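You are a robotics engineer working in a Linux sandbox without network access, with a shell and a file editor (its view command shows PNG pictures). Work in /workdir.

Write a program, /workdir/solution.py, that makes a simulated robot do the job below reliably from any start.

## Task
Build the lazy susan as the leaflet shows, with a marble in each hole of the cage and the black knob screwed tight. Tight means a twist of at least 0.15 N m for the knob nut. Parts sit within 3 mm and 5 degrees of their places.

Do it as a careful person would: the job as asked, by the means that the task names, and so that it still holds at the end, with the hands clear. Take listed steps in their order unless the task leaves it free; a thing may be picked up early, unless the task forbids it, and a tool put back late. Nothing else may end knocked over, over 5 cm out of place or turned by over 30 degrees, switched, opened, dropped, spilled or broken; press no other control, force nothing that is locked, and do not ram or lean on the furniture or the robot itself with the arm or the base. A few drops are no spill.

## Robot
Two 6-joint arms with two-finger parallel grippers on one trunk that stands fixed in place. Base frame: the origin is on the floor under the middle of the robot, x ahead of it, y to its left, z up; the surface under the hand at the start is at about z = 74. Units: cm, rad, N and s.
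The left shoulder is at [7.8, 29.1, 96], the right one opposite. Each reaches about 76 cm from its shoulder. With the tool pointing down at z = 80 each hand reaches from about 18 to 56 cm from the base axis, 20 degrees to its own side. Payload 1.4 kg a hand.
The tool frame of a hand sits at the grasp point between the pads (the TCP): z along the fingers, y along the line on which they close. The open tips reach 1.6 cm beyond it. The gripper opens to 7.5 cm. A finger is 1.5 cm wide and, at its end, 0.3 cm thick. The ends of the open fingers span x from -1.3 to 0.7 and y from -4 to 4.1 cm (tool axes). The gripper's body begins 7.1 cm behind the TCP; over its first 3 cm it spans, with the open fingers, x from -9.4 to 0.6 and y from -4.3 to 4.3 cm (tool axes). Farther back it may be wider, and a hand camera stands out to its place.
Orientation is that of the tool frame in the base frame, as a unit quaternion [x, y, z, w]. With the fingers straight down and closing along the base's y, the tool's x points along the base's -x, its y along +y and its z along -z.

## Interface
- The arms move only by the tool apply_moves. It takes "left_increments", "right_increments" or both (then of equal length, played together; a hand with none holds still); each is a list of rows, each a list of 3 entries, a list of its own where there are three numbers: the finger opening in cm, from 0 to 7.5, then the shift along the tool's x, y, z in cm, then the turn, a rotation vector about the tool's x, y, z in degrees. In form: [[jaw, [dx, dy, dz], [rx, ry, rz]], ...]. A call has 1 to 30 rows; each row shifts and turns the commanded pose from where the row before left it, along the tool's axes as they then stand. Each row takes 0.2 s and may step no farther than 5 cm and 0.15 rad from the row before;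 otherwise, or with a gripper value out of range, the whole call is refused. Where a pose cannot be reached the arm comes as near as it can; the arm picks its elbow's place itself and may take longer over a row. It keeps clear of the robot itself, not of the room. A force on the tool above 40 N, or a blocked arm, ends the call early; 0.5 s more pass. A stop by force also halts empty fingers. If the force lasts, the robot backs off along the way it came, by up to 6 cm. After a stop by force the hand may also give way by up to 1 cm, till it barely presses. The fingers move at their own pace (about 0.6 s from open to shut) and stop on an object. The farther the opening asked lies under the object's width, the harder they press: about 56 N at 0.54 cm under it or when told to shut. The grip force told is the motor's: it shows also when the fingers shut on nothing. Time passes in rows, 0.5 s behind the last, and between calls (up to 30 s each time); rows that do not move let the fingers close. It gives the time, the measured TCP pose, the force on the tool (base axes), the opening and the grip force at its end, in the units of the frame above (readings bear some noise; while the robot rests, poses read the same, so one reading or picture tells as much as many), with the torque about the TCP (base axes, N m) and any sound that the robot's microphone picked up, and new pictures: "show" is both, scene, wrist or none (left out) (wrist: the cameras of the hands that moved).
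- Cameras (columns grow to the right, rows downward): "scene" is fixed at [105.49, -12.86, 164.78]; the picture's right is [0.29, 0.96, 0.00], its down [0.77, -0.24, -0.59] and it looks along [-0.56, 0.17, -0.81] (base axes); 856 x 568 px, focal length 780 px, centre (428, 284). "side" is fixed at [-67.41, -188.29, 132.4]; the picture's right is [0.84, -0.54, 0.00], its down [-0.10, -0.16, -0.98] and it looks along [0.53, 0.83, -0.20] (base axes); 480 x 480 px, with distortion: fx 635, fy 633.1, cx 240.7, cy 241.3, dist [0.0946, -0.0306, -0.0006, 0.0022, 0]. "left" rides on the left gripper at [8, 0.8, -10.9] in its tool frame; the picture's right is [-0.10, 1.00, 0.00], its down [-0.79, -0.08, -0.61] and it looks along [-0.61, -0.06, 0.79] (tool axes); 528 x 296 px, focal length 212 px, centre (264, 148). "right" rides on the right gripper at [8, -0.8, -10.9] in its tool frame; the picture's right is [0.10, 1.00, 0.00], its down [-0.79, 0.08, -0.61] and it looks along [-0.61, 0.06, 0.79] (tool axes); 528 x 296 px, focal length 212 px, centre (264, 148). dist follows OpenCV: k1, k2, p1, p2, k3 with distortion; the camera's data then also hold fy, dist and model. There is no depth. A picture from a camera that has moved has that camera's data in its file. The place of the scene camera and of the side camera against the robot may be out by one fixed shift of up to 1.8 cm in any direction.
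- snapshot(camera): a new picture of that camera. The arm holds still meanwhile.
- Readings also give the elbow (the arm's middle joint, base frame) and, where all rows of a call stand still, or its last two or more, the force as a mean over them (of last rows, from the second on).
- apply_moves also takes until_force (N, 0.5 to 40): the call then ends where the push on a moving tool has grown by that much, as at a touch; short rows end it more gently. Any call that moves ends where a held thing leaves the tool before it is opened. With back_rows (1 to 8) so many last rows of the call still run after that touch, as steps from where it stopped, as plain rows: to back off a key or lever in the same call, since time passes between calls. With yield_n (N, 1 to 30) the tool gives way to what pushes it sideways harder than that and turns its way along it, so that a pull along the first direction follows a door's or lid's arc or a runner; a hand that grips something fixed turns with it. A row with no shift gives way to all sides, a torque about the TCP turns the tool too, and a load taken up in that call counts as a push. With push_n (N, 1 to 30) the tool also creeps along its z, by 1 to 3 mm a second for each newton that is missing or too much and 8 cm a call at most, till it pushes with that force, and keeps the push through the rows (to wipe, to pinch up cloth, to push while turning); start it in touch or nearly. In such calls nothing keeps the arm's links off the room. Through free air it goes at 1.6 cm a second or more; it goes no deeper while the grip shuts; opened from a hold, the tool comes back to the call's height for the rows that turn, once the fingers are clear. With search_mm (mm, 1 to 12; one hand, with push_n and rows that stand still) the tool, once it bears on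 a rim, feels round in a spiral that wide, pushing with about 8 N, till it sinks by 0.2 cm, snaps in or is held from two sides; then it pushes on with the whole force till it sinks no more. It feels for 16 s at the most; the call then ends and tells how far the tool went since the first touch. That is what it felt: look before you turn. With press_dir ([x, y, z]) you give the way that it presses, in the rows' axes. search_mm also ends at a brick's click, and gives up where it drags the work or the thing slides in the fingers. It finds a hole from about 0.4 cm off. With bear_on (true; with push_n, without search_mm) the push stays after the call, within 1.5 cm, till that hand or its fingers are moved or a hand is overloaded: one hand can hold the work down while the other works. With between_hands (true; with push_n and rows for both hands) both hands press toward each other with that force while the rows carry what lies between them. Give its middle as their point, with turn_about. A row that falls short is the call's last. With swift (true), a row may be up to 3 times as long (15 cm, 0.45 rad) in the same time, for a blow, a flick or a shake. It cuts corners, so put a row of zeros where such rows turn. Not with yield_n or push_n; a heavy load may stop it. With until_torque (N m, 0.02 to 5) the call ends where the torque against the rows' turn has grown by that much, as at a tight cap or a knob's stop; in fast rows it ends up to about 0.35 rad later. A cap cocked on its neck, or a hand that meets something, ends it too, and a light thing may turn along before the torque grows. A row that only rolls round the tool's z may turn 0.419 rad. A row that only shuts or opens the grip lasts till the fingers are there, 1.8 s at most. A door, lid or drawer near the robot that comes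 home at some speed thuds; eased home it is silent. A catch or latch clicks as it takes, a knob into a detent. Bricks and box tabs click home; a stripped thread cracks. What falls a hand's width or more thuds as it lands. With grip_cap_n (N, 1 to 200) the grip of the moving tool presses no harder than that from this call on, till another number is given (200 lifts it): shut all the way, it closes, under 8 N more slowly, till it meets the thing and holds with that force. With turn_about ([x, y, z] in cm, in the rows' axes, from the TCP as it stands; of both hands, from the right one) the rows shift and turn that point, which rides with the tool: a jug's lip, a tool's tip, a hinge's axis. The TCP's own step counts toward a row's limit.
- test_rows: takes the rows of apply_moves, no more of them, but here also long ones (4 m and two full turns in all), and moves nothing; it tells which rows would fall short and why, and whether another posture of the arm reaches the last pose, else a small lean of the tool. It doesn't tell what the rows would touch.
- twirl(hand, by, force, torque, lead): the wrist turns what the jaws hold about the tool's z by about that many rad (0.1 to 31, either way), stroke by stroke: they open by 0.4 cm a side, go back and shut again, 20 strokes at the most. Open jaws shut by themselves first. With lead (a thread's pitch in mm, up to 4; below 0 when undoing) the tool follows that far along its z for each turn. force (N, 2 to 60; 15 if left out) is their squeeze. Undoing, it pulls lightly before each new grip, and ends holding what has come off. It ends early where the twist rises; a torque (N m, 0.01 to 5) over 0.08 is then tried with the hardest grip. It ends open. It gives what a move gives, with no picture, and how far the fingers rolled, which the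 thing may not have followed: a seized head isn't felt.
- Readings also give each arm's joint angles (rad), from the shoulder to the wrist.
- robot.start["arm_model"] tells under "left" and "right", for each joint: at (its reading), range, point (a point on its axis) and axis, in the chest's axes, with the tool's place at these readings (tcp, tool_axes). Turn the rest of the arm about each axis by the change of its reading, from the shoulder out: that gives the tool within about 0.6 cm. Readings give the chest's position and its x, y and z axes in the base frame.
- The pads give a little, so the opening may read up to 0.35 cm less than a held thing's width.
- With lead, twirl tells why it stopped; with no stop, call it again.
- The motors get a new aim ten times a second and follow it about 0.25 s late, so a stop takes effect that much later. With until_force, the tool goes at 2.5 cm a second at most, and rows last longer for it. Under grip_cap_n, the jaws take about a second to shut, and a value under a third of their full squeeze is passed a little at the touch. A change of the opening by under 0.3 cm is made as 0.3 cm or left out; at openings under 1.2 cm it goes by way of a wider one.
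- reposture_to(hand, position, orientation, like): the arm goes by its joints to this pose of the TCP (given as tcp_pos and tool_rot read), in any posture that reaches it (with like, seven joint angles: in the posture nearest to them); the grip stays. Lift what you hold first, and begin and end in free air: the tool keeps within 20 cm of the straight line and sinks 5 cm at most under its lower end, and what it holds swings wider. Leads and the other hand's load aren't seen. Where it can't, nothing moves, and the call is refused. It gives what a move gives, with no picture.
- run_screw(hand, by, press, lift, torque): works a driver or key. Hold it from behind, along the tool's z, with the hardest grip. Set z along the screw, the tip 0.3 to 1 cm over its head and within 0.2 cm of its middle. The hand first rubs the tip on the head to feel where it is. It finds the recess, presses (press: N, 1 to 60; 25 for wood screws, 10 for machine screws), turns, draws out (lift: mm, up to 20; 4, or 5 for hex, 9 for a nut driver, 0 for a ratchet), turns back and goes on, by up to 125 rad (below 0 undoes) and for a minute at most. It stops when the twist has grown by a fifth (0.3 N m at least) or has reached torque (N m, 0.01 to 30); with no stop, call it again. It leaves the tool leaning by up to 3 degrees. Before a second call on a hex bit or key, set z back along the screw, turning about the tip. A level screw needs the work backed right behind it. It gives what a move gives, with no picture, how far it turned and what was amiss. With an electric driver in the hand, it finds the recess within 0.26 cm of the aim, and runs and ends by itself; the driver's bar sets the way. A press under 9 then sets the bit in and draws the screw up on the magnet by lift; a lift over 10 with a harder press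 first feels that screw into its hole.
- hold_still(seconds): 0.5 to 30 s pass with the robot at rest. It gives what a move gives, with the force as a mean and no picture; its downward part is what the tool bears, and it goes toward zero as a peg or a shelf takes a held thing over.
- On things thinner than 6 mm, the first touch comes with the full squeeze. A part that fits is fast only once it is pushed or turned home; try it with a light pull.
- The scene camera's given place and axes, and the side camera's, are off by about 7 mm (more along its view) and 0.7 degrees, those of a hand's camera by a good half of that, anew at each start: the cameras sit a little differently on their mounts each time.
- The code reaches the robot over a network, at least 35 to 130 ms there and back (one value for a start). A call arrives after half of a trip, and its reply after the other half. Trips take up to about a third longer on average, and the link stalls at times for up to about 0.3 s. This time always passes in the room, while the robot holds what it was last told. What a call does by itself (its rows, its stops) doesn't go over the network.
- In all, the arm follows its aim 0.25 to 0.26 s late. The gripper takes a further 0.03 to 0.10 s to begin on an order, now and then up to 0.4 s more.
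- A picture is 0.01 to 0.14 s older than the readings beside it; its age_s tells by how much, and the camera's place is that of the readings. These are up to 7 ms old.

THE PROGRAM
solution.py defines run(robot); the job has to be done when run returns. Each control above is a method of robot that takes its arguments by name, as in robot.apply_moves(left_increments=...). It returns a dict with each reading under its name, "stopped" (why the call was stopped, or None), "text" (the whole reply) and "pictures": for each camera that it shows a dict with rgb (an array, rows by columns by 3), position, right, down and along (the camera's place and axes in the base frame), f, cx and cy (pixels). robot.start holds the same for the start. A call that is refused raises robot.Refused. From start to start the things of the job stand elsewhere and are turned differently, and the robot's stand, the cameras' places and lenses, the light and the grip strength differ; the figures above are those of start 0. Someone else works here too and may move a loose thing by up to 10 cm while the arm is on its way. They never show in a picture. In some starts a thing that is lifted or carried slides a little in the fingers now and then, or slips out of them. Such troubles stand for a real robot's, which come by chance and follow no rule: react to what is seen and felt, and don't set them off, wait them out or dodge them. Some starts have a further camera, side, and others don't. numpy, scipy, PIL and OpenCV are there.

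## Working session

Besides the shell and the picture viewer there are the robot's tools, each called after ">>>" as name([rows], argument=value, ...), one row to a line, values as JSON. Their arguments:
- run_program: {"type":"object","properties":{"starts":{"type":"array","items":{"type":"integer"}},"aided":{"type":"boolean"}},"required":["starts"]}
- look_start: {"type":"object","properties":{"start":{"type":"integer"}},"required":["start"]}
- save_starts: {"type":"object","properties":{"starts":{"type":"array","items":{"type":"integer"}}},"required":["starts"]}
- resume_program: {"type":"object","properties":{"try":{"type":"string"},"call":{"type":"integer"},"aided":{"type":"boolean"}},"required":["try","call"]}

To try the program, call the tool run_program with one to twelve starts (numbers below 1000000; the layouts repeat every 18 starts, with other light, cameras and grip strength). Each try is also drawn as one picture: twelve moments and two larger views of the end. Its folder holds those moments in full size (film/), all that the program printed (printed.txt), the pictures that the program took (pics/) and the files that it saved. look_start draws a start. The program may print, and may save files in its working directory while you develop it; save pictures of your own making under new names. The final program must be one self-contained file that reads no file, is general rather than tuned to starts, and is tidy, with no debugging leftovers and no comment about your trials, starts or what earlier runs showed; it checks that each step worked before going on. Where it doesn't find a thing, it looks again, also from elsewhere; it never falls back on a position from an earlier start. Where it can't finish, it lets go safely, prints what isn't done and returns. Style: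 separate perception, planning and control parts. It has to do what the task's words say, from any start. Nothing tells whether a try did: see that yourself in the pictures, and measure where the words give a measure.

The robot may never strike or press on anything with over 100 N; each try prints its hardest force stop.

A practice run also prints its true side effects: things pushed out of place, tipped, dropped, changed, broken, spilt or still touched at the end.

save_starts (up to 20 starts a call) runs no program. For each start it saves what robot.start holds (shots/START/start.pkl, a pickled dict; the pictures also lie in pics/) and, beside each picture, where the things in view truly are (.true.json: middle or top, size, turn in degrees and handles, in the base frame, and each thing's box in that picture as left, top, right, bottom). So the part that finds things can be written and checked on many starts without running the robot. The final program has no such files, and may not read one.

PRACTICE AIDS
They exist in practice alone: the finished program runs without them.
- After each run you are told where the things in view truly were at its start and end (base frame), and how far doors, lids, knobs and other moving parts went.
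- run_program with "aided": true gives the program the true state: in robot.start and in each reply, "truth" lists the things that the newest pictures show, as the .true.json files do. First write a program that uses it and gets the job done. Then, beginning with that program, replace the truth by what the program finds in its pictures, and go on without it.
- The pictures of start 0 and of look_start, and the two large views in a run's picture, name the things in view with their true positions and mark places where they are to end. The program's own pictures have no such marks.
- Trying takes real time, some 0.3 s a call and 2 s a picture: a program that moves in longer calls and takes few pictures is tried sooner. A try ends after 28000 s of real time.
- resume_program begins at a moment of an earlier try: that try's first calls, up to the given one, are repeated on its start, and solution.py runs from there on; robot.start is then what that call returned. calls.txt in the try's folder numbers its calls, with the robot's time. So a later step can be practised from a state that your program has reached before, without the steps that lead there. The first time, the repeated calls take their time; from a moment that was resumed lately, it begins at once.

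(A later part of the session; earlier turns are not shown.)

```bash
cd /workdir; cat src/e_planning.py src/f_control.py
```

```text
# ---------------------------------------------------------------- planning

CRUISE_Z = TABLE_Z + BOLT_TIP + 1.8
# From an arm's foot: as far as it picks things up, and as far as it works from straight above.
FARTHEST, FARTHEST_WORK = 68.0, 44.5
# What comes lowest when a hand slants: the corner of the gripper's body, or the camera.
HAND_ENDS = [[-9.4, 0, -7.1], [9.5, 0, -10.5]]

# Views for learning an arm's errors: yaw from the bearing, tilt, side lean (degrees), aim to the side, distance.
CALIBRATION_VIEWS = [(0, 15, 0, 0, 33), (40, 10, 0, 0, 31), (30, 15, 0, -0.5, 31), (15, 15, 20, 0, 30),
                     (0, 35, 0, 0, 31), (-15, 15, -20, 0, 30), (-30, 15, 0, 0.5, 31), (-65, 0, 0, 0, 27),
                     (0, 0, 0, 0, 25)]
# Where to look for a bare place, from the middle of the table's near part.
SITE_VIEWS = [(0, -12, 0), (0, 12, 0), (-8, 0, 0)]
# Two rounds of views over the table: bearing (degrees), distance from the arm's foot, tilt (degrees).
SURVEY_ROUNDS = [[(-28, 23, 0), (-22, 39, 4), (25, 39, 4), (32, 23, 0)],
                 [(45, 32, 5), (0, 46, 15), (-50, 34, 5), (0, 20, -10)]]


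def lowest(tool, opening, load=None):
    """The height of the lowest point of the fingers and of what they hold."""
    points = apply(tool, np.concatenate(Fingers(opening).corners))
    if load:
        rim = load.shape.radius * circle(ALONG_X, ALONG_Y, 1, 1)[0]
        points = np.r_[points, apply(tool @ load.pose, rim)]
    return points[:, 2].min()


def backed(tool, distance):
    return tool @ make_pose([0, 0, -distance])


def gripping(thing, axes):
    """The tool pose with these axes that grips a thing."""
    grip = thing.shape.grip
    tool = make_pose(apply(thing.pose, grip.height * UP) - axes @ [-0.05, 0, grip.depth], axes)
    too_low = thing.pose[2, 3] + grip.floor - lowest(tool, grip.opening)
    return backed(tool, max(too_low, 0) / -axes[2, 2])


def surface_points(things):
    """Points on the upper rims of the things' solids."""
    rims = [apply(thing.pose, solid.outer * circle(ALONG_X, ALONG_Y, solid.outer, 0.5)[0] + solid.high * UP)
            for thing in things for solid in thing.shape.solids]
    return np.concatenate([np.zeros((0, 3)), *rims])


def collides(tool, opening, points, margin):
    """Whether any of the points lies within a margin beside the fingers, the gripper's body or its camera."""
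    x, y, z = apply(inverse(tool), points).T
    front = np.interp(z, [-4.4, 0.7, 1.6], [-4.6, -1.2, -0.3])
    thickness = np.interp(z, [-6, -4, -1.4, 1.6], [3.6, 1.8, 0.7, 0.3])
    beside = abs(y) - opening / 2
    finger = (z < 1.6) & (x > front - margin) & (x < 0.7 + margin) & (beside > -margin) & (beside < thickness + margin)
    body = (z < margin - 7.1) & (x > -9.4 - margin) & (x < 0.7 + margin) & (abs(y) < 4.5 + margin)
    camera = np.linalg.norm([x - 8, y, z + 10.9], axis=0) < 3 + margin
    return (finger | body | camera).any()


def finger_clutter(view, tool, thing):
    """How much of the way that the fingertips close along is crossed by sharp edges, such as a tray's wall."""
    shape = thing.shape
    way = np.linspace(shape.radius + 0.2, shape.grip.opening / 2 + 0.6, 12)
    points = apply(tool, [[x, side * y, z] for side in (-1, 1) for z, front in ((1.5, -0.7), (0.8, -1.3), (0, -1.9))
                          for x in np.linspace(front, 0.9, 9) for y in way])
    drum = thing._replace(shape=Shape("", [Solid(0, shape.radius, 0, shape.height)], []))
    edges = view.clutter(points, sharp_only=True) * ~view.hides(points, [drum], 0.3)
    return edges.reshape(-1, len(way)).max(1).mean()


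def crowding(model, tool, opening, points):
    """A cost for how near a tool pose comes to the points and to the robot's own body."""
    margins = ((0.1, 1.0), (0.5, 0.1), (1.0, 0.03))
    return (sum(weight * collides(tool, opening, points, margin) for margin, weight in margins)
            + sum(0.3 * (not model.clears_body(backed(tool, distance))) for distance in (0, 9.5)))


def repetition(tool, failed_yaws):
    """A cost for coming at a thing the way that has failed before."""
    return sum(0.5 * np.cos(yaw_of(tool) - yaw) ** 8 for yaw in failed_yaws)


def plan_grasp(model, thing, obstacles=(), view=None, failed_yaws=()):
    """The tool pose for gripping a thing that is within reach and clearest of what lies around; else None."""
    bearing, points, options = model.bearing(thing.pose[:3, 3]), surface_points(obstacles), []
    small = thing.shape in (MARBLE, WASHER, KNOB)
    for swing in np.arange(-105, 106, 15) * DEG if small else np.array([-15, 0, 15]) * DEG:
        for tilt in np.arange(0, 49, 4) * DEG:
            sideways = thing.shape is MARBLE and tilt < 17 * DEG
            tool = gripping(thing, tool_axes(bearing, tilt, swing) if sideways else tool_axes(bearing + swing, tilt))
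            if model.reaches(raised(tool, 2.5)):
                cost = 0.06 * abs(swing) + 0.15 * tilt + 0.2 * tilt * abs(swing)
                cost += crowding(model, tool, thing.shape.grip.opening, points) + repetition(tool, failed_yaws)
                options.append((cost + (0.6 * finger_clutter(view, tool, thing) if view and small else 0), tool))
                break
    return min(options, key=lambda option: option[0])[1] if options else None


def cheapest_slanted(model, options, floor):
    """Of (cost, tool pose) pairs, the cheapest pose in reach whose body and camera keep well over the floor."""
    for _, tool in sorted(options, key=lambda option: option[0]):
        way = [raised(tool, 2.5)] + [backed(tool, distance) for distance in (0, 2.5, 5, 7)]
        if apply(tool, HAND_ENDS)[:, 2].min() > floor + 1.5 and all(
                model.clears_body(moved(pose, -1.5 * ALONG_X)) and model.reaches(pose, 1.0) for pose in way):
            return tool
    return None


def top_toward(thing, direction):
    """The direction of that top end of a toppled part which points the most this way."""
    return max(thing.shape.tops @ thing.pose[:3, :3].T, key=lambda top: top @ direction)


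def plan_slanted_grasp(model, thing, obstacles, failed_yaws):
    """A grasp across a toppled part that comes from its top's side as far as it can, so as to stand it up."""
    points, options = surface_points(obstacles), []
    for yaw in model.bearing(thing.pose[:3, 3]) + np.arange(-108, 109, 6) * DEG:
        for tilt in np.arange(-32, 49, 8) * DEG:
            tool = gripping(thing, tool_axes(yaw, tilt))
            top = top_toward(thing, -tool[:3, 2])
            # The closing fingers turn a long part square to them.
            skew = abs(top @ tool[:3, 1])
            if skew < (0.8 if len(thing.shape.tops) > 1 else 0.3):
                cost = max(top @ tool[:3, 2], -0.6) + skew + 0.1 * abs(tilt) + repetition(tool, failed_yaws)
                options.append((cost + crowding(model, tool, thing.shape.grip.opening, points), tool))
    return cheapest_slanted(model, options, thing.pose[2, 3])


def plan_set_down(model, load, deck, obstacles):
    """The tool pose that stands a toppled load on a deck round the bolt, or else lays it there to be stood next."""
    top, points, options = top_toward(load, -UP), surface_points(obstacles), []
    middle, standing = apply(load.pose, load.shape.grip.height * UP), np.arctan2(-top[0], -top[2])
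    for tilt in standing + np.array([0, -90, 90]) * DEG:
        height = Toppled.MIDDLE if tilt == standing else load.shape.part.radius
        for yaw in model.bearing(deck) + np.arange(-90, 91, 15) * DEG:
            axes = tool_axes(yaw, tilt)
            for way in circle(ALONG_X, ALONG_Y, 1, 1)[0]:
                tool = make_pose(deck + 6.2 * way + height * UP - axes @ middle, axes)
                cost = 0.2 * axes[:, 2] @ way - axes @ top @ (2 * UP + 0.2 * way - 0.6 * model.outward(deck))
                options.append((cost + crowding(model, tool, load.shape.grip.opening, points), tool))
    return cheapest_slanted(model, options, TABLE_Z + 1)


def carrying(load, target, yaw):
    """The tool pose, of about this yaw, that brings a held part to the target pose."""
    spin = yaw - yaw_of(target @ inverse(load.pose))
    return target @ upright(0, spin) @ inverse(load.pose)


def in_reach(model, pose):
    """The pose, drawn toward the arm's foot or pushed off the robot's body as far as it takes to get there."""
    outward = model.outward(pose[:3, 3])
    way = -outward if model.clears_body(pose) else unit(outward + ALONG_X)
    shifted = (moved(pose, k * way) for k in range(13))
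    return next((p for p in shifted if model.clears_body(p) and model.reaches(p, 0.7)), pose)


def glide(start, goal):
    """Poses along a straight line, turning about the vertical the way that doesn't wind the wrist up."""
    spin = yaw_of(goal) - yaw_of(start)
    rest = difference(moved(goal, 0, -spin * UP), start)
    count = int(max(np.linalg.norm(rest[:3]) / 3.0, abs(spin) / 0.13, np.linalg.norm(rest[3:]) / 0.13)) + 1
    return [moved(moved(start, f * rest[:3], f * rest[3:]), 0, f * spin * UP) for f in np.arange(1, count + 1) / count]


def route(model, start, goal, opening, load, height):
    """Poses that go up to a clear height, across and down to the goal."""
    def clear(pose):
        return in_reach(model, raised(pose, max(height - lowest(pose, opening, load), 0)))

    first, last = clear(start), clear(goal)
    return glide(start, first) + [clear(pose) for pose in glide(first, last)] + glide(last, goal)


def viewpoint(model, target, swing, tilt, lean, aside, distance):
    """A tool pose from which the camera shows the target above the fingers; None if there is none in reach."""
    for k in (0, 1, -1, 2, -2, 3, -3, 4):
        axes = tool_axes(model.bearing(target) + swing * DEG, (tilt + 6 * k) * DEG) @ rotation([lean * DEG, 0, 0])
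        eye = target - (distance + 2 * max(k, 0)) * axes @ model.mount[:3, :3] @ unit(np.array([aside, -0.25, 1]))
        tool = make_pose(eye - axes @ model.mount[:3, 3], axes)
        if lowest(tool, 7.5) > CRUISE_Z and model.clears_body(tool) and model.reaches(tool):
            return tool
    return None


def survey_poses(model, views):
    poses = [make_pose(model.foot * [1, 1, 0] + rotation(bearing * DEG * UP) @ [distance, 0, TABLE_Z + 21],
                       tool_axes(bearing * DEG, tilt * DEG)) for bearing, distance, tilt in views]
    return [pose for pose in poses if model.clears_body(pose) and model.reaches(pose, 0.5)]


def rest_pose(model, centre):
    """A pose out of the other hand's way, from which the camera shows the place of the work."""
    place = np.array([27.0, centre[1] + 33 * np.sign(model.foot[1]), TABLE_Z + 23])
    yaw = model.bearing(place) + np.clip(heading(centre - place) - model.bearing(place), -70 * DEG, 70 * DEG)
    return make_pose(place, tool_axes(yaw, 22 * DEG))


def choose_site(views, base, feet):
    """A bare place on the table for the base, where both hands reach it from straight above."""
    spots = grid((ALONG_X, 14, 0.25), (ALONG_Y, 14, 0.25))
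    radii = np.linalg.norm(spots, axis=1)
    weights = np.interp(radii, [10.3, 10.4, 14], [0.05, 0.004, 0])

    def cost(site):
        points = site + spots
        shown = np.array([view.shows(points, dark=True) & ~view.hides(points, [base], 1.2) for view in views])
        clutter = (0.01 + (shown * [view.clutter(points) for view in views]).sum(0)) / (0.1 + shown.sum(0))
        clutter *= apart(points.T, base.pose[:3, 3]) > 11
        distances = np.array([apart(site, foot) for foot in feet])
        return weights @ clutter + 0.1 * (np.maximum(distances - 39, 0) ** 2).sum()

    middle = np.mean(feet, 0) * [1, 1, 0] + [29, 0, TABLE_Z]
    sites = middle + grid((ALONG_X, 5, 1), (ALONG_Y, 12, 1.5))
    return min((site for site in sites if max(apart(site, foot) for foot in feet) < FARTHEST_WORK - 1), key=cost)


# ---------------------------------------------------------------- control

TOUCH_N = 10.0
STIFFNESS = 30.0  # N for each cm that the command lies beyond a touch
OUT_OF_REACH = "out of reach"


def askew(turn):
    """Whether a turn that is missing matters to a round part."""
    return np.linalg.norm(turn * [1, 1, 0.4]) > 1.3 * DEG


class Mishap(Exception):
    """A step went wrong in a way that another attempt may mend."""


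class Hand:
    """Moves one arm to true poses, works its fingers and takes its pictures.

    In `touched` it notes, by name, where each part last was between its fingers.
    """

    def __init__(self, robot, side, touched):
        self.robot, self.side, self.reply, self.touched = robot, side, robot.start, touched
        picture = robot.start["pictures"][side]
        axes = Rotation.from_matrix(np.array([picture["right"], picture["down"], picture["along"]]).T).as_matrix()
        self.given_mount = inverse(self.reading) @ make_pose(picture["position"], axes)
        self.model = ArmModel(robot.start, side, self.given_mount)
        self.mounts = []
        self.aim, self.opening = self.reading, min(self.read("grip_width"), 7.5)
        self.load = self.taken_at = self.stop = None

    def read(self, name):
        return self.reply[f"{self.side}_{name}"]

    @property
    def reading(self):
        return make_pose(self.read("tcp_pos"), Rotation.from_quat(self.read("tool_rot")).as_matrix())

    @property
    def joints(self):
        return np.array(self.read("joint angles"))[JOINTS]

    @property
    def pose(self):
        return self.model.true_tool(self.joints, self.reading)

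    @property
    def push(self):
        """How hard the tool presses down."""
        return self.reply.get(f"{self.side}_mean force", self.read("ft_force"))[2]

    def send(self, aims=(), still=1, step=3.0, **options):
        """Commands these poses, then some still rows; returns why the arm stopped early, if it did."""
        rows = []
        for aim in aims:
            change = difference(aim, self.aim)
            count = int(max(np.linalg.norm(change[:3]) / step, np.linalg.norm(change[3:]) / 0.145)) + 1
            for _ in range(count):
                shift, turn = (change / count).reshape(2, 3)
                axes = self.aim[:3, :3]
                rows.append([self.opening, (shift @ axes).tolist(), (turn @ axes / DEG).tolist()])
                self.aim = moved(self.aim, shift, turn)
        rows += [[self.opening, [0, 0, 0], [0, 0, 0]]] * still
        for first in range(0, len(rows), 30):
            self.reply = self.robot.apply_moves(**{f"{self.side}_increments": rows[first:first + 30]}, **options)
            self.stop = self.reply["stopped"] or (OUT_OF_REACH if OUT_OF_REACH in self.reply["text"] else None)
            if self.stop:
                self.aim = self.reading
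                break
        if self.load:
            shape = self.load.shape
            self.touched[shape.name] = self.pose[:3, 3]
            if self.read("grip_width") < 0.6 * shape.grip.width:
                self.load = None
                raise Mishap(f"the {shape.name} slipped out of the fingers")
        return self.stop

    def follow(self, poses, **options):
        """Goes through true poses, keeping the lead that the command has over the arm."""
        aims, joints = [], self.joints
        for pose in poses:
            reading, joints = self.model.as_read(pose, joints)
            if joints is None:
                raise Mishap(f"a pose is out of the {self.side} arm's reach")
            aims.append(moved(self.aim, *difference(reading, self.reading).reshape(2, 3)))
        return self.send(aims, **options)

    def move(self, goal, **options):
        if self.follow(glide(self.pose, goal), **options) and not self.is_near(goal):
            raise Mishap(f"the {self.side} arm stopped: {self.stop}")

    def travel(self, goal, height=CRUISE_Z):
        """Goes to a pose, or as near as the arm reaches, over everything that is lower than the height."""
        goal = in_reach(self.model, goal)
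        for _ in range(2):
            poses = route(self.model, self.pose, goal, self.read("grip_width"), self.load, height)
            if not self.follow(poses, step=3.2) or self.is_near(goal):
                return
            if self.stop != OUT_OF_REACH:
                break
        raise Mishap(f"the {self.side} arm stopped: {self.stop}")

    def is_near(self, goal):
        """Whether the arm, at the edge of its reach, has got near enough to a pose."""
        return self.stop == OUT_OF_REACH and np.linalg.norm(difference(goal, self.pose)[:3]) < 3

    @property
    def foot(self):
        """The pose that fine moves steer, in the tool frame: that of the held part, or else the tool's own."""
        return self.load.pose if self.load else np.eye(4)

    def miss(self, goal):
        return difference(goal @ self.foot, self.pose @ self.foot)

    def swing(self, shift):
        return self.model.swing(self.joints, (self.reading @ self.foot)[:3, 3], shift)

    def nudge(self, shift, turn=(0, 0, 0), step=1.0):
        return self.send([moved(self.aim @ self.foot, shift, turn) @ inverse(self.foot)], step=step)

    def creep(self, shift):
        """Shifts by the big joints alone: they follow finely, whereas those of the wrist stick and slip."""
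        return self.nudge(shift, self.swing(shift), step=0.5)

    def settle(self, goal, tolerance=0.1):
        """Works off what the soft joints leave between the tool and a goal close by."""
        for _ in range(7):
            shift, turn = self.miss(goal).reshape(2, 3)
            if np.linalg.norm(shift) < tolerance and not askew(turn) or self.push > TOUCH_N:
                break
            if askew(turn - self.swing(shift)):
                self.nudge(0.9 * shift, 0.8 * turn)
            else:
                self.creep(0.9 * shift)

    def advance(self, goal, direction=-UP, step=0.5, force=TOUCH_N, finely=False):
        """Steps along a line to the goal, or till the tool presses with this force; returns the way left."""
        for _ in range(40):
            shift, turn = self.miss(goal).reshape(2, 3)
            left = shift @ direction
            if left < 0.05 or self.push > force or self.stop not in (None, OUT_OF_REACH):
                break
            across, along = 0.6 * (shift - left * direction), min(step, left + 0.03) * direction
            if finely:
                self.creep(across + along)
            else:
                self.nudge(across + along, self.swing(across) + 0.6 * turn * askew(turn), step=0.4)
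        return left

    def ease(self):
        """Takes the push off the tool without lifting it."""
        for _ in range(5):
            if self.push < 5:
                break
            self.nudge(min((self.push - 2) / (1.3 * STIFFNESS), 0.5) * UP)

    def open(self, opening):
        self.load = None
        if opening != self.opening:
            self.opening = opening
            self.send(still=3)

    def shut(self, force):
        """Closes the fingers; returns how wide they stay."""
        self.opening = 0.0
        self.send(still=3, grip_cap_n=force)
        return self.read("grip_width")

    def look(self, learn_mount=False):
        """A view from where the hand is; open fingers in it can tell where the camera sits against them."""
        self.send(show="wrist")
        if not self.load and np.linalg.norm(difference(self.aim, self.reading)[3:]) > 2 * DEG:
            self.aim = self.reading
        picture, opening = self.reply["pictures"][self.side], self.read("grip_width")
        mount = measure_mount(picture, opening, self.given_mount) if learn_mount else None
        if mount is not None:
            self.mounts.append(difference(mount, self.given_mount))
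            self.model.mount = moved(self.given_mount, *np.median(self.mounts, 0).reshape(2, 3))
        camera, slope = self.model.correct(self.joints, self.reading)
        doubt = slope @ self.model.covariance @ slope.T + spread(0.1, 0.1, 0.2 * DEG, 0.2 * DEG)
        return View(picture, camera, doubt, self.pose, opening)

    def carried(self):
        """What the fingers hold, in the base frame."""
        return [self.load._replace(pose=self.pose @ self.load.pose)] if self.load else []
```

```bash
cd /workdir; sed -n 1,340p src/g_job.py
```

```text
# ---------------------------------------------------------------- the job

# How high over the table each part's foot meets the post that it fits closely.
ENTRIES = {BUSH: BOLT_TIP, CAGE: 7.5, TOP: 7.5, WASHER: BOLT_TIP, KNOB: BOLT_TIP}
# Offsets from a post's axis to try in turn; each list follows a fresh measurement.
PROBES = [[radius * rotation(2 * np.pi * k / count * UP)[0] for radius, count in rings for k in range(count)]
          for rings in ([(0, 2), (0.18, 5)], [(0, 1), (0.15, 4), (0.32, 9)], [(0, 1), (0.22, 6), (0.45, 12)])]
THREAD_START, THREAD_PITCH = 9.15, 0.125
STROKE_FROM, STROKE_TO = 36 * DEG, -72 * DEG
# In N m: about what the wrist's friction reads as, and how far beyond that the knob is turned.
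FREE_TWIST, TIGHT_TWIST = 0.08, 0.35
ATTEMPTS = 5
# How far from where it left the fingers a part is looked for on its side.
ROLL = 24.0


class Unfinished(Exception):
    """The job can't be carried on."""


class Job:
    """Knows what lies where and what is built so far, and takes the leaflet's steps in turn."""

    def __init__(self, robot):
        self.touched = {}
        self.hands = [Hand(robot, side, self.touched) for side in ("right", "left")]
        self.loose, self.parts, self.filled, self.failed_yaws = [], [], [], []
        self.stack = self.site = self.watched = None
        self.busy, self.knob_on = self.hands[0], False
        self.centre = np.mean([hand.model.foot for hand in self.hands], 0) * [1, 1, 0] + [34, 0, TABLE_Z]
        self.landmarks = 0

    def steps(self):
        return [("setting the base within reach", self.place_base),
                ("the bush on the bolt", lambda: self.add(BUSH)),
                ("the cage on the bush", lambda: self.add(CAGE)),
                ("a marble in each hole", self.fill_cage),
                ("the top on the marbles", lambda: self.add(TOP)),
                ("the washer on the bolt", lambda: self.add(WASHER)),
                ("the knob screwed tight", self.fasten_knob)]

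    # Hands

    def other(self, hand):
        return self.hands[hand is self.hands[0]]

    def nearest(self, thing):
        return min(self.hands, key=lambda hand: apart(hand.model.foot, thing.pose[:3, 3]))

    def rest(self, hand):
        goal = rest_pose(hand.model, self.stack.pose[:3, 3] if self.stack else self.centre)
        if np.linalg.norm(difference(goal, hand.pose)[:3]) > 4:
            hand.travel(goal)

    def work_with(self, hand):
        self.rest(self.other(hand))
        return hand

    def let_go(self):
        """Puts back what a hand still holds and draws the hands up."""
        for hand in self.hands:
            try:
                if hand.load:
                    self.put_back(hand)
            except Mishap as further:
                print(f"Also: {further}.")
            if hand.opening == 0:
                hand.open(6.5)
            rise = CRUISE_Z - lowest(hand.pose, hand.opening)
            if rise > 1:
                hand.nudge(2 * UP)
                hand.nudge((rise - 2) * UP, step=3.0)

    def withdraw(self):
        self.let_go()
        for hand in self.hands:
            try:
                self.rest(hand)
            except Mishap as mishap:
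                print(f"Also: {mishap}.")

    def put_back(self, hand):
        thing, grasp = hand.load, hand.taken_at
        hand.travel(raised(grasp, 2.5))
        hand.advance(raised(grasp, -0.3))
        self.release(hand)
        self.loose.append(at_rest(thing._replace(pose=grasp @ thing.pose), 0.5))

    # Finding things

    def is_loose(self, thing):
        """Whether a sighting is of something within reach and over the table that isn't seated in the stack."""
        place = thing.pose[:3, 3]
        if apart(self.nearest(thing).model.foot, place) > FARTHEST:
            return False
        if not self.stack:
            return True
        on_base = apart(place, self.stack.pose[:3, 3]) < BASE.radius
        seats = [apply(self.stack.pose, [*hole, 0]) for hole in [(0, 0)] + self.filled * (thing.shape is MARBLE)]
        return place[2] > TABLE_Z + (1.3 if on_base else -0.5) and min(apart(place, seat) for seat in seats) > 1.8

    def note(self, thing):
        twins = [other for other in self.loose if other.shape is thing.shape
                 and apart(other.pose[:3, 3], thing.pose[:3, 3]) < 1.6 * thing.shape.radius]
        if all(thing.support > twin.support for twin in twins):
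            self.forget(twins)
            self.loose.append(at_rest(thing, 0.5))

    def forget(self, things):
        self.loose = [thing for thing in self.loose if not any(thing is other for other in things)]

    def deck(self):
        """The middle of the stack's uppermost flat face."""
        height = SEATS[TOP] + TOP.solids[0].high if TOP in self.parts else 2.4 if CAGE in self.parts else 2.0
        return apply(self.stack.pose, height * UP)

    def survey(self, hand, poses, shapes):
        """Looks over the table and over the stack's deck for things of these shapes."""
        self.work_with(hand).open(7.5)
        for pose in poses:
            hand.travel(pose)
            view, blockers = hand.look(), [self.stack] if self.stack else []
            for shape in shapes:
                ahead = view.eye + 18 * hand.model.outward(view.eye)
                place, reach = (self.touched[shape.name], ROLL) if isinstance(shape, Toppled) else (ahead, 42)
                found = scan(view, shape, np.r_[place[:2], TABLE_Z + 0.5], reach, blockers=blockers)
                if self.stack and shape.radius < 3:
                    found += scan(view, shape, self.deck(), 9)
                for thing in filter(self.is_loose, found):
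                    self.note(thing)

    def candidates(self, part):
        """Yields the places where such a part may stand or lie, the likeliest first, and looks round for more."""
        shapes, hands = stances(part) if part.name in self.touched else [part], (self.busy, self.other(self.busy))
        searches = [(hand, survey_poses(hand.model, views)) for views in SURVEY_ROUNDS for hand in hands]
        for search in [None, *searches]:
            if search:
                self.survey(*search, shapes)
            least = 0.0 if search is searches[-1] else 0.7
            while likely := [thing for thing in self.loose if thing.shape in shapes and thing.support > least]:
                best = max(likely, key=lambda thing: thing.support)
                self.forget([best])
                yield best

    def obstacles(self):
        sure = [thing for thing in self.loose if thing.support > 0.7 and not isinstance(thing.shape, Toppled)]
        return sure + ([self.stack] if self.stack else [])

    def see_stack(self, hand, view, stack, reach=12.0, added=()):
        """The stack as a view shows it, standing on the table about where it was; None if it doesn't show."""
        shape = assembly([*self.parts, *added], self.filled)
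        guess = Thing(shape, on_table(stack.pose), spread(0.3, 0.05, 0.2 * DEG, 10 * DEG))
        return find_again(view, guess, reach, hand.carried() + self.other(hand).carried(),
                          lambda found: abs(found.pose[2, 3] - TABLE_Z) < 1.2)

    def search_stack(self, hand):
        for looker in (hand, self.other(hand)):
            self.rest(looker)
        for looker in (self.other(hand), hand):
            found = self.see_stack(looker, looker.look(), self.stack, 24.0)
            if found:
                self.stack = found
                return
        raise Mishap("the stack isn't to be seen")

    def is_astray(self):
        place = self.stack.pose[:3, 3]
        return apart(place, self.site) > 3 or any(apart(place, hand.model.foot) > FARTHEST_WORK for hand in self.hands)

    def go_over_stack(self, hand, pose_over, anywhere=False):
        """Brings a hand to its pose over the stack, which has to be on its site; returns the view from there."""
        for _ in range(5):
            if self.is_astray() and not anywhere:
                self.restore_stack(self.other(hand))
                self.work_with(hand)
            hand.travel(pose_over(), CRUISE_Z - 1)
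            view, before = hand.look(), self.stack
            found = self.see_stack(hand, view, before)
            if not found:
                self.search_stack(hand)
                continue
            self.stack = found
            if apart(found.pose[:3, 3], before.pose[:3, 3]) < 2:
                return view
        raise Mishap("the stack isn't where it was seen")

    def restore_stack(self, hand):
        """Carries a stack that has been moved back to its site, by the end of its bolt."""
        def grasp():
            pose = plan_grasp(hand.model, self.stack)
            if pose is None:
                raise Mishap("the stack is out of reach")
            return pose

        self.work_with(hand).open(BASE.grip.opening)
        self.stack = self.stack._replace(shape=assembly(self.parts, self.filled))
        self.go_over_stack(hand, lambda: backed(grasp(), 7), anywhere=True)
        self.grasp(hand, at_rest(self.stack), grasp())
        hand.move(raised(hand.pose, 2), step=0.4)
        self.set_on_site(hand, 1.0)

    def set_on_site(self, hand, clearance):
        """Carries the base, with what is on it, this high over the table to the site and sets it down."""
        goal = moved(hand.taken_at, (self.site - (hand.taken_at @ hand.load.pose)[:3, 3]) * [1, 1, 0])
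        hand.travel(raised(goal, 2), TABLE_Z + clearance)
        if hand.advance(raised(goal, -1.5), step=0.5, force=4) > 3:
            raise Mishap("the base came down on something")
        pose = upright(self.site, heading((hand.pose @ hand.load.pose)[:3, 0]))
        self.stack = Thing(assembly(self.parts, self.filled), pose, spread(1, 0.05, DEG, 5 * DEG))
        self.release(hand)

    def calibrate(self, hand, base):
        """Learns an arm's errors from views of the base; returns the base as that arm then sees it."""
        self.work_with(hand).open(7.5)
        seen, self.landmarks = 0, self.landmarks + 1
        for viewing in CALIBRATION_VIEWS:
            pose = viewpoint(hand.model, apply(base.pose, 2 * UP), *viewing)
            if pose is None:
                continue
            hand.travel(pose)
            view = hand.look(learn_mount=True)
            found = find_again(view, base._replace(covariance=spread(0.7 if seen else 2, 0.05, 0.1 * DEG, DEG)))
            if not found:
                continue
            self.landmarks += seen > 1 and apart(found.pose[:3, 3], base.pose[:3, 3]) > 2.5
            in_camera = inverse(view.camera) @ found.pose
            hand.model.learn(Sighting(hand.joints, hand.reading, in_camera, found.covariance, self.landmarks))
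            place = apply(hand.pose @ hand.model.mount, in_camera[:3, 3])
            base, seen = at_rest(found._replace(pose=on_table(make_pose(place)))), seen + 1
        if seen < 4:
            raise Mishap("the base didn't show in enough views")
        return base

    # Picking up and putting down

    def inspect(self, thing):
        """Looks at a candidate from near by; returns the hand, the thing and its grasp, or None if it isn't there."""
        for _ in range(3):
            hand = self.nearest(thing)
            grasp = plan_grasp(hand.model, thing, self.obstacles())
            if grasp is None:
                return None
            self.work_with(hand).open(thing.shape.grip.opening)
            hand.travel(backed(grasp, 9.5))
            view, before = hand.look(), thing
            thing = find_again(view, before, wanted=self.is_loose)
            if not thing:
                return None
            self.forget([other for other in self.loose if apart(other.pose[:3, 3], thing.pose[:3, 3]) < 1.5])
            thing = at_rest(thing)
            if apart(thing.pose[:3, 3], before.pose[:3, 3]) < 2.5:
                grasp = plan_grasp(hand.model, thing, self.obstacles(), view, self.failed_yaws)
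                return None if grasp is None else (hand, thing, grasp)
        return None

    def grasp(self, hand, thing, grasp, blockers=()):
        """Closes the fingers on a thing that has just been seen from near by."""
        grip, name, toppled = thing.shape.grip, thing.shape.name, isinstance(thing.shape, Toppled)
        if abs(yaw_of(grasp) - yaw_of(hand.pose)) > 10 * DEG:
            hand.move(backed(grasp, 7))
        hand.move(backed(grasp, 3.3), step=1.5)
        seen = recognise(hand.look(), thing, blockers)
        if not (seen or toppled):
            self.loose.append(thing)
            raise Mishap(f"the {name} is no longer where it was")
        thing = seen or thing if toppled else at_rest(seen)
        grasp, self.touched[name] = gripping(thing, grasp[:3, :3]), thing.pose[:3, 3]
        hand.settle(backed(grasp, 2.8), 0.25)
        if hand.advance(grasp, grasp[:3, 2], 0.8) > (1.4 if toppled else 0.4):
            self.failed_yaws.append(yaw_of(grasp))
            self.loose.append(thing)
            raise Mishap(f"the fingers met something beside the {name}")
        hand.ease()
        if abs(hand.shut(grip.force) - grip.width) > 0.35:
            self.loose.append(thing)
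            raise Mishap(f"the fingers didn't close on the {name}")
        held = inverse(hand.pose) @ thing.pose
        held[1, 3] -= apply(held, grip.height * UP)[1]
        hand.load, hand.taken_at, self.failed_yaws, self.busy = thing._replace(pose=held), hand.pose, [], hand

    def fetch(self, part, prepare=None):
        """Finds such a part and lifts it upright; returns the hand that holds it."""
        for thing in islice(self.candidates(part), 25):
            fell_here = part.name in self.touched and apart(thing.pose[:3, 3], self.touched[part.name]) < ROLL
            if thing.shape is not part or fell_here and part in TOPPLED:
                thing = self.examine(part, thing)
            if thing and thing.shape is not part:
                self.stand_up(thing)
            elif thing:
                if prepare:
                    prepare(thing)
                if found := self.inspect(thing):
                    return self.pick_up(*found)
        raise Unfinished(f"no {part.name} is to be found within reach")

    def pick_up(self, hand, thing, grasp):
        self.grasp(hand, thing, grasp)
        hand.move(raised(hand.pose, 2.5), step=0.6)
        return hand

    def examine(self, part, thing):
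        """Looks from several sides at a part that may have toppled; returns it as it lies, or None."""
        hand, place, views = self.work_with(self.nearest(thing)), thing.pose[:3, 3], []
        hand.open(7.5)
        for swing in (-55, 0, 55):
            pose = viewpoint(hand.model, place + UP, swing, 0, 0, 0, 26)
            if pose is not None:
                hand.travel(pose)
                views.append(hand.look())
        self.forget([other for other in self.loose if other.shape in stances(part)
                     and apart(other.pose[:3, 3], place) < 3])
        found = find_stance(views, part, place)
        return found if found and self.is_loose(found) else None

    def stand_up(self, thing):
        """Picks a toppled part up, turns it toward upright and leaves it on the stack's deck."""
        hand, part = self.nearest(thing), thing.shape.part
        grasp = plan_slanted_grasp(hand.model, thing, self.obstacles(), self.failed_yaws)
        if grasp is None:
            return
        self.work_with(hand).open(thing.shape.grip.opening)
        hand.travel(backed(grasp, 7))
        self.pick_up(hand, thing, grasp)
        pose = plan_set_down(hand.model, hand.load, self.deck(), self.obstacles())
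        if pose is None:
            raise Mishap(f"there is no room to stand the {part.name} up")
        hand.travel(self.overlook(hand))
        hand.travel(raised(pose, 2.5), CRUISE_Z + 1)
        hand.settle(raised(pose, 2), 0.3)
        hand.advance(raised(pose, -1.5), step=0.3, force=7)
        place = apply(hand.pose @ hand.load.pose, thing.shape.grip.height * UP)
        self.release(hand)
        self.loose.append(Thing(part, upright(np.r_[place[:2], self.deck()[2]]), thing.covariance, 1.0))

    def release(self, hand, opening=None):
        hand.ease()
        hand.open(opening or hand.load.shape.grip.opening)
        hand.move(raised(hand.pose, 2.5), step=1.0)

    def check_load(self, hand, view):
```

```bash
cd /workdir; sed -n 341,680p src/g_job.py
```

```text
        load = measure_load(view, hand.load)
        if not load and hand.load.shape is not MARBLE:
            raise Mishap(f"the {hand.load.shape.name} doesn't sit right in the fingers")
        hand.load = load or hand.load

    # The steps

    def repeat(self, attempt, count=ATTEMPTS):
        """Makes attempts till one tells that its step is done."""
        for _ in range(count):
            try:
                if attempt():
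                    return
            except Mishap as mishap:
                print(f"Trying again: {mishap}.")
                self.let_go()
        raise Unfinished(f"{count} attempts weren't enough")

    def place_base(self):
        for hand in self.hands:
            hand.open(7.5)
            self.rest(hand)
        self.repeat(self.move_base)
        self.repeat(self.learn_site)
        for hand in self.hands[::-1]:
            self.survey(hand, survey_poses(hand.model, SURVEY_ROUNDS[0]), list(SEATS))

    def move_base(self):
        """Carries the base by its bolt to where both hands can work over it."""
        base = next(self.candidates(BASE), None)
        if not base:
            raise Unfinished("no base is to be found within reach")
        hand = self.nearest(base)
        if not hand.model.sightings:
            base = self.calibrate(hand, base)
        views = []
        for offset in SITE_VIEWS:
            hand.travel(viewpoint(hand.model, self.centre + offset, 0, 12, 0, 0, 35))
            views.append(hand.look())
        self.site = choose_site(views, base, [each.model.foot for each in self.hands])
        self.loose = [base]
        self.set_on_site(self.fetch(BASE), 6.0)
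        return True

    def learn_site(self):
        """Calibrates both arms on the base where it now stands, and ties their frames together there."""
        first, second = self.busy, self.other(self.busy)
        by_first = self.stack = self.calibrate(first, self.stack._replace(shape=BASE))
        self.stack = self.calibrate(second, by_first)
        again = self.see_stack(first, self.work_with(first).look(), by_first)
        if not again or apart(again.pose[:3, 3], by_first.pose[:3, 3]) > 1.5:
            raise Mishap("the base didn't stay where it was")
        second.model.origin += (by_first.pose - self.stack.pose)[:3, 3]
        self.stack = by_first
        return True

    def over_bolt(self, hand, load, height):
        """The tool pose that holds a part over the bolt with its foot at this height over the table."""
        yaw = hand.model.bearing(self.stack.pose[:3, 3]) + (STROKE_FROM if load.shape is KNOB else 0)
        return carrying(load, self.stack.pose @ make_pose(height * UP), yaw)

    def preview(self, thing):
        """Measures the stack with an empty hand from where a wide part will hide it, and from the other hand."""
        hand = self.nearest(thing)
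        grasp = plan_grasp(hand.model, thing)
        if grasp is not None:
            load = thing._replace(pose=inverse(grasp) @ thing.pose)
            self.work_with(hand).open(7.5)
            self.go_over_stack(hand, lambda: self.over_bolt(hand, load, BOLT_TIP + 1.8))
            self.watched = self.see_stack(self.other(hand), self.other(hand).look(), self.stack)

    def line_up(self, hand):
        """Holds the part over the bolt, with both freshly measured."""
        def hover():
            return self.over_bolt(hand, hand.load, BOLT_TIP + 1.8)

        if hand.load.shape.radius < 2:
            view = self.go_over_stack(hand, hover)
        else:
            hand.travel(hover(), CRUISE_Z - 1)
            watcher, before = self.other(hand), self.watched or self.stack
            self.watched = self.see_stack(watcher, watcher.look(), before, 18.0) or before
            shift = (self.watched.pose - before.pose)[:3, 3] * [1, 1, 0]
            if np.linalg.norm(shift) > 0.25:
                self.stack = self.stack._replace(pose=moved(self.stack.pose, shift))
                if self.is_astray():
                    raise Mishap("the stack has been moved")
                hand.move(hover())
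            view = hand.look()
        if hand.load.shape is KNOB:
            # From higher up, the top's dark rim lies right behind the knob's outline.
            hand.settle(self.over_bolt(hand, hand.load, BOLT_TIP + 0.8), 0.2)
            view = hand.look()
        self.check_load(hand, view)

    def foot_height(self, hand):
        return (hand.pose @ hand.load.pose)[2, 3] - self.stack.pose[2, 3]

    def probe(self, hand, rim, offset):
        """Lowers the held part at the end of its post, this far off the axis; returns where its foot stops."""
        def at(height):
            return moved(self.over_bolt(hand, hand.load, rim + height), offset)

        hand.settle(at(0.4), 0.07)
        hand.advance(at(-0.35), step=0.2, force=9, finely=True)
        hand.advance(at(-0.9), step=0.25, force=9)
        return self.foot_height(hand)

    def lift_off(self, hand):
        hand.creep((0.45 + max(hand.push, 0) / STIFFNESS) * UP)

    def thread(self, hand):
        """Gets the held part's hole onto its post, probing round about if it comes down on the post's end."""
        part = hand.load.shape
        for offsets in PROBES:
            rim, depth = ENTRIES[part], 0.6
            self.line_up(hand)
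            hand.settle(self.over_bolt(hand, hand.load, BOLT_TIP + 1.2), 0.2)
            hand.advance(self.over_bolt(hand, hand.load, rim + 0.5))
            if part is KNOB:
                # The knob sinks too little for the camera's height to tell, so the bolt's end is felt first.
                rim, depth = self.probe(hand, rim, 0.7 * hand.pose[:3, 1] * [1, 1, 0]), 0.25
                self.lift_off(hand)
            for offset in offsets:
                height = self.probe(hand, rim, offset)
                if height < rim - depth:
                    return
                if height > rim + 0.7:
                    break
                self.lift_off(hand)
            hand.move(raised(hand.pose, BOLT_TIP + 1.5 - self.foot_height(hand)), step=0.6)
        raise Mishap(f"the {part.name} didn't go onto its post")

    def press_home(self, hand):
        """Slides the part down its post and lets go; where it catches, it is lifted, set straight and shifted."""
        part = hand.load.shape
        for offset, firmest in zip(PROBES[0][1:], range(24, 36, 2)):
            goal = raised(hand.pose, SEATS[part] - 0.3 - self.foot_height(hand))
            if hand.advance(raised(goal, 0.8), force=firmest if part is CAGE else 20) < 0.3:
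                hand.advance(goal, step=0.3, force=firmest + 4 if part is CAGE else TOUCH_N)
                break
            self.lift_off(hand)
            hand.load = measure_load(hand.look(), hand.load) or hand.load
            hand.settle(moved(self.over_bolt(hand, hand.load, self.foot_height(hand)), 0.6 * offset), 0.07)
        self.stack = self.stack._replace(pose=on_table(hand.pose @ hand.load.pose))
        self.release(hand)

    def post(self, part):
        """What of the stack stands up through a part."""
        return self.stack._replace(shape=assembly([BUSH] if part in (CAGE, TOP) else []))

    def on_post(self, view, part):
        """The part as it shows on the stack's axis, seated or higher up; None if it isn't there."""
        doubt = spread(0.1, 0.35, (3 if part.radius > 2 else 0.5) * DEG, 10 * DEG)
        guesses = [Thing(part, self.stack.pose @ make_pose(height * UP), doubt)
                   for height in np.arange(SEATS[part], BOLT_TIP + 0.5, 1.0)]
        found = [thing for thing in (recognise(view, guess, [self.post(part)]) for guess in guesses) if thing]
        return max(found, key=lambda thing: thing.support, default=None)

    def overlook(self, hand):
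        """A pose from which a hand sees the whole stack."""
        pose = viewpoint(hand.model, apply(self.stack.pose, 4 * UP), 0, 8, 0, 0, 25)
        if pose is None:
            raise Mishap(f"the stack is out of the {hand.side} hand's reach")
        return pose

    def look_on_post(self, part):
        """Looks from one side and then from the other; returns the hand that sees the part there, and the part."""
        for hand in (self.busy, self.other(self.busy)):
            self.work_with(hand).open(part.grip.opening)
            hand.travel(self.overlook(hand))
            view = hand.look()
            seen = self.on_post(view, part)
            if not seen and (stack := self.see_stack(hand, view, self.stack, added=[part])):
                self.stack = self.stack._replace(pose=stack.pose)
                seen = self.on_post(view, part)
            if seen:
                return hand, seen
        return None, None

    def add(self, part):
        """Sets a part on the stack and sees that it sits in its place."""
        threaded = False

        def attempt():
            nonlocal threaded
            hand, seen = self.look_on_post(part) if threaded else (None, None)
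            if seen and seen.pose[2, 3] - TABLE_Z < SEATS[part] + 0.35 + 2 * np.sqrt(seen.covariance[2, 2]):
                self.parts.append(part)
                self.stack = Thing(assembly(self.parts, self.filled), on_table(seen.pose), self.stack.covariance)
                return True
            if seen:
                self.grasp(hand, at_rest(seen), plan_grasp(hand.model, seen), [self.post(part)])
            else:
                hand = self.fetch(part, self.preview if part.radius > 2 else None)
                threaded = True
                self.thread(hand)
            self.press_home(hand)
            return False

        self.repeat(attempt, ATTEMPTS + 1)

    def fill_cage(self):
        self.repeat(self.add_marble, len(HOLES) + 2 * ATTEMPTS)

    def count_marbles(self, hand):
        hand.open(7.5)
        view = self.go_over_stack(hand, lambda: self.overlook(hand))
        self.filled = filled_holes(view, self.stack, self.filled)
        self.stack = self.stack._replace(shape=assembly(self.parts, self.filled))

    def add_marble(self):
        """Counts the marbles in the cage, and adds one if a hole is empty."""
        self.count_marbles(self.work_with(self.busy))
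        if len(self.filled) == len(HOLES):
            return True
        hand = self.fetch(MARBLE)
        hole = max((hole for hole in HOLES if hole not in self.filled),
                   key=lambda hole: apart(apply(self.stack.pose, [*hole, 0]), hand.model.foot))

        def marble_at(hole, height):
            return Thing(MARBLE, self.stack.pose @ make_pose([*hole, height]), None)

        def drop_pose():
            neighbours = [marble_at(other, SEATS[MARBLE]) for other in self.filled]
            pose = plan_grasp(hand.model, marble_at(hole, SEATS[CAGE] + 0.71), [self.stack, *neighbours])
            if pose is None:
                raise Mishap("a hole of the cage is out of reach")
            return pose

        counted = self.stack
        self.check_load(hand, self.go_over_stack(hand, lambda: raised(drop_pose(), 8.5)))
        if abs(difference(self.stack.pose, counted.pose)[5]) > 15 * DEG:
            raise Mishap("the cage has turned since its marbles were counted")
        pose = drop_pose()
        miss = marble_at(hole, 0).pose[:3, 3] - apply(pose @ hand.load.pose, [0, 0, MARBLE.height / 2])
        pose = moved(pose, miss * [1, 1, 0])
        hand.move(raised(pose, 2.5), step=1.5)
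        hand.settle(raised(pose, 2.2), 0.2)
        hand.advance(pose, step=0.8)
        hand.settle(pose, 0.15)
        if np.linalg.norm(hand.miss(pose)[:2]) > 0.6:
            raise Mishap("the marble didn't get over its hole")
        self.release(hand, 3.2)
        self.filled.append(hole)
        return False

    def fasten_knob(self):
        self.repeat(self.screw_knob)
        self.parts.append(KNOB)

    def screw_knob(self):
        """Sets the knob on the bolt unless it stands there, and turns it stroke by stroke till it is tight."""
        hand, knob = self.busy, None
        if self.knob_on:
            knob = self.on_post(self.go_over_stack(self.work_with(hand), lambda: self.overlook(hand)), KNOB)
        if knob:
            height = knob.pose[2, 3] - self.stack.pose[2, 3]
            hand.open(6.5)
            hand.travel(raised(self.knob_grip(hand, height, STROKE_TO), 4))
            hand.move(self.knob_grip(hand, height, STROKE_TO), step=1.0)
        else:
            hand, height = self.fetch(KNOB), THREAD_START
            self.thread(hand)
            hand.ease()
            self.knob_on = True
        twists = [FREE_TWIST] * 3
        for _ in range(36):
            if not hand.load:
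                self.regrip_knob(hand, height)
            tight = self.stroke(hand, twists)
            hand.open(6.5)
            height = max(height + THREAD_PITCH * (STROKE_TO - STROKE_FROM) / (2 * np.pi), SEATS[KNOB])
            if tight:
                hand.move(raised(hand.pose, 4), step=1.0)
                knob = self.on_post(self.go_over_stack(hand, lambda: self.overlook(hand)), KNOB)
                return knob is not None and knob.pose[2, 3] - self.stack.pose[2, 3] < SEATS[KNOB] + 0.5
        raise Mishap("the knob doesn't get tight")

    def knob_grip(self, hand, height, swing):
        knob = Thing(KNOB, levelled(self.stack.pose @ make_pose(height * UP)), None)
        return gripping(knob, tool_axes(hand.model.bearing(knob.pose[:3, 3]) + swing, 0))

    def regrip_knob(self, hand, height):
        """Turns the open hand back, a little too far so that the joints' play is taken up, and grips again."""
        hand.move(self.knob_grip(hand, height, STROKE_FROM + 20 * DEG))
        hand.move(self.knob_grip(hand, height, STROKE_FROM + 10 * DEG))
        knob = Thing(KNOB, self.stack.pose @ make_pose(height * UP), None)
        stack = recognise(hand.look(), at_rest(self.stack), [knob])
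        if not stack:
            raise Mishap("the stack isn't where it was")
        self.stack = stack
        grasp = self.knob_grip(hand, height, STROKE_FROM)
        hand.move(grasp)
        hand.settle(grasp, 0.2)
        if abs(hand.shut(KNOB.grip.force) - KNOB.grip.width) > 0.35:
            raise Mishap("the fingers didn't close on the knob")

    def stroke(self, hand, twists):
        """Turns the gripped knob clockwise as far as a stroke goes; returns whether it got tight."""
        start, axis = hand.pose, make_pose(apply(self.stack.pose, BOLT_TIP * UP))
        if hand.load:
            axis, hand.load = make_pose((start @ hand.load.pose)[:3, 3]), None

        def turned(angle):
            return axis @ upright(THREAD_PITCH * angle / (2 * np.pi) * UP, angle) @ inverse(axis) @ start

        for part in np.split(np.arange(1, 19) / 18 * (STROKE_TO - STROKE_FROM), 3):
            stop = hand.follow([turned(angle) for angle in part], still=2, until_torque=0.3)
            twists.append(hand.read("torque")[2])
            free = np.median(twists)
            if stop or twists[-1] > free + 0.6 * TIGHT_TWIST:
                for _ in range(8):
                    if hand.read("torque")[2] > free + TIGHT_TWIST:
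                        break
                    hand.follow([turned(yaw_of(hand.pose) - yaw_of(start) - 2 * DEG)], still=2)
                if hand.read("torque")[2] > free + 0.7 * TIGHT_TWIST:
                    return True
        return False


def run(robot):
    job = Job(robot)
    steps = job.steps()
    try:
        while steps:
            steps[0][1]()
            steps.pop(0)
        print("The lazy susan is built.")
    except (Unfinished, Mishap, robot.Refused) as reason:
        print(f"Stopped: {reason}. Not done: {', '.join(name for name, _ in steps)}.")
    job.withdraw()
```

```bash
cd /workdir; time OMP_NUM_THREADS=1 python tl.py 90; cat x_drop.py x_short.py; cat ev.sh
```

```text
[(('b0', 'loop'), 2), (('b0', 'ok0'), 26), (('b0', 'ok1'), 2), (('k0', 'loop'), 6), (('k0', 'nograsp0'), 1), (('k0', 'ok0'), 32), (('k0', 'ok1'), 8), (('k0', 'ok2'), 2), (('k1', 'loop'), 1), (('k1', 'ok1'), 8), (('k1', 'ok2'), 2)]
b0 loop [ 37. -33.  74.] [(32, [-4.0, -5.0], -119), (32, [-4.0, -5.0], -119), (32, [-4.0, -5.0], -119)]
k0 loop [ 44. -33.  74.] [(-16, [-4.0, 5.0], 132), (40, [-4.0, 5.0], 129), (40, [-4.0, 5.0], 129)]
b0 loop [ 33. -50.  74.] [(24, [-4.0, -5.0], -130), (24, [-4.0, -5.0], -130), (24, [-4.0, -5.0], -130)]
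k0 loop [ 27. -24.  74.] [(0, [-4.0, -5.0], -131), (32, [-4.0, -5.0], -116), (32, [-4.0, -5.0], -116)]
k0 loop [ 32. -16.  74.] [(24, [-4.0, -5.0], -126), (32, [-4.0, -5.0], -111), (32, [-4.0, -5.0], -111)]
k1 loop [59.  2. 74.] [(48, [-4.0, 5.0], -142), (24, [-4.0, 5.0], 128), (32, [-4.0, 5.0], 128)]
k0 loop [ 26. -15.  74.] [(8, [4.0, -5.0], -37), (32, [-4.0, -5.0], -112), (32, [-4.0, -5.0], -112)]
k0 loop [ 43. -37.  74.] [(-16, [-4.0, 5.0], 135), (32, [-4.0, 5.0], 126), (32, [-4.0, 5.0], 126)]
# ---- provoked drops
_dropped = set()
_lu = Job.line_up
def _drop(s, hand):
    sh = hand.load.shape
    if sh in (BUSH, KNOB) and sh not in _dropped:
        _dropped.add(sh); rng = np.random.default_rng(int(abs(hand.pose[0, 3]) * 1e4) % 9973)
        if rng.random() < .55:
            way = (s.stack.pose[:3, 3] - hand.pose[:3, 3]) * [1, 1, 0]
            hand.travel(moved(s.over_bolt(hand, hand.load, BOLT_TIP + 1), -way * rng.uniform(.15, .6)), CRUISE_Z - 1); rise = 0
        else: rise = rng.uniform(1, 5)
        hand.move(moved(hand.pose, np.r_[rng.uniform(-1.2, .6), rng.uniform(-1, 1), rise], np.r_[rng.uniform(-.2, .2, 2) * (sh is KNOB), 0]))
        hand.load = None; hand.opening = sh.grip.width + 1.5
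        hand.nudge(4 * UP, step=3.0); hand.send(still=5)
        raise Mishap('provoked drop of ' + sh.name)
def line_up(s, hand):
    _drop(s, hand); _lu(s, hand)
Job.line_up = line_up
def _steps(s):
    def knob():
        hand = s.fetch(KNOB); _drop(s, hand); say('PRINT knob held upright'); s.put_back(hand); return True
    def bush():
        try: s.add(BUSH); say('PRINT bush seated')
        except Unfinished as e: print('bush:', e); s.let_go()
    return [('base', s.place_base), ('bush', bush), ('knob', lambda: s.repeat(knob))]
Job.steps = _steps
#!/bin/bash
# ev.sh run name : stance/grasp events for a part after its drop
f=$(ls -d /workdir/runs/$1* | head -1)/say.txt
awk -v n=$2 '/PRINT.*drop of/{on=($0 ~ n)} /PRINT bush/{on=0} on' $f | grep -E "PRINT|STANCE|recognise $2|shut<|travel<stand_up|stand_up.* open|open<release" | grep -v "recognise bush NONE" | sed -E 's/ +/ /g; s/\[ /[/g; s/ \]/]/g; s/ sd \[[^]]*\]//; s/ lag .* w / w /; s/<(attempt|repeat|fetch|knob|bush)//g; s/^ ?[0-9.]+ //; s/ [0-9.]+s$//; s/FIT //; s/Trying again: //; s/stops so far.*//' | cut -c1-150 | head -${3:-40}
real	0m31.460s
user	1m1.354s
sys	0m0.067s
```

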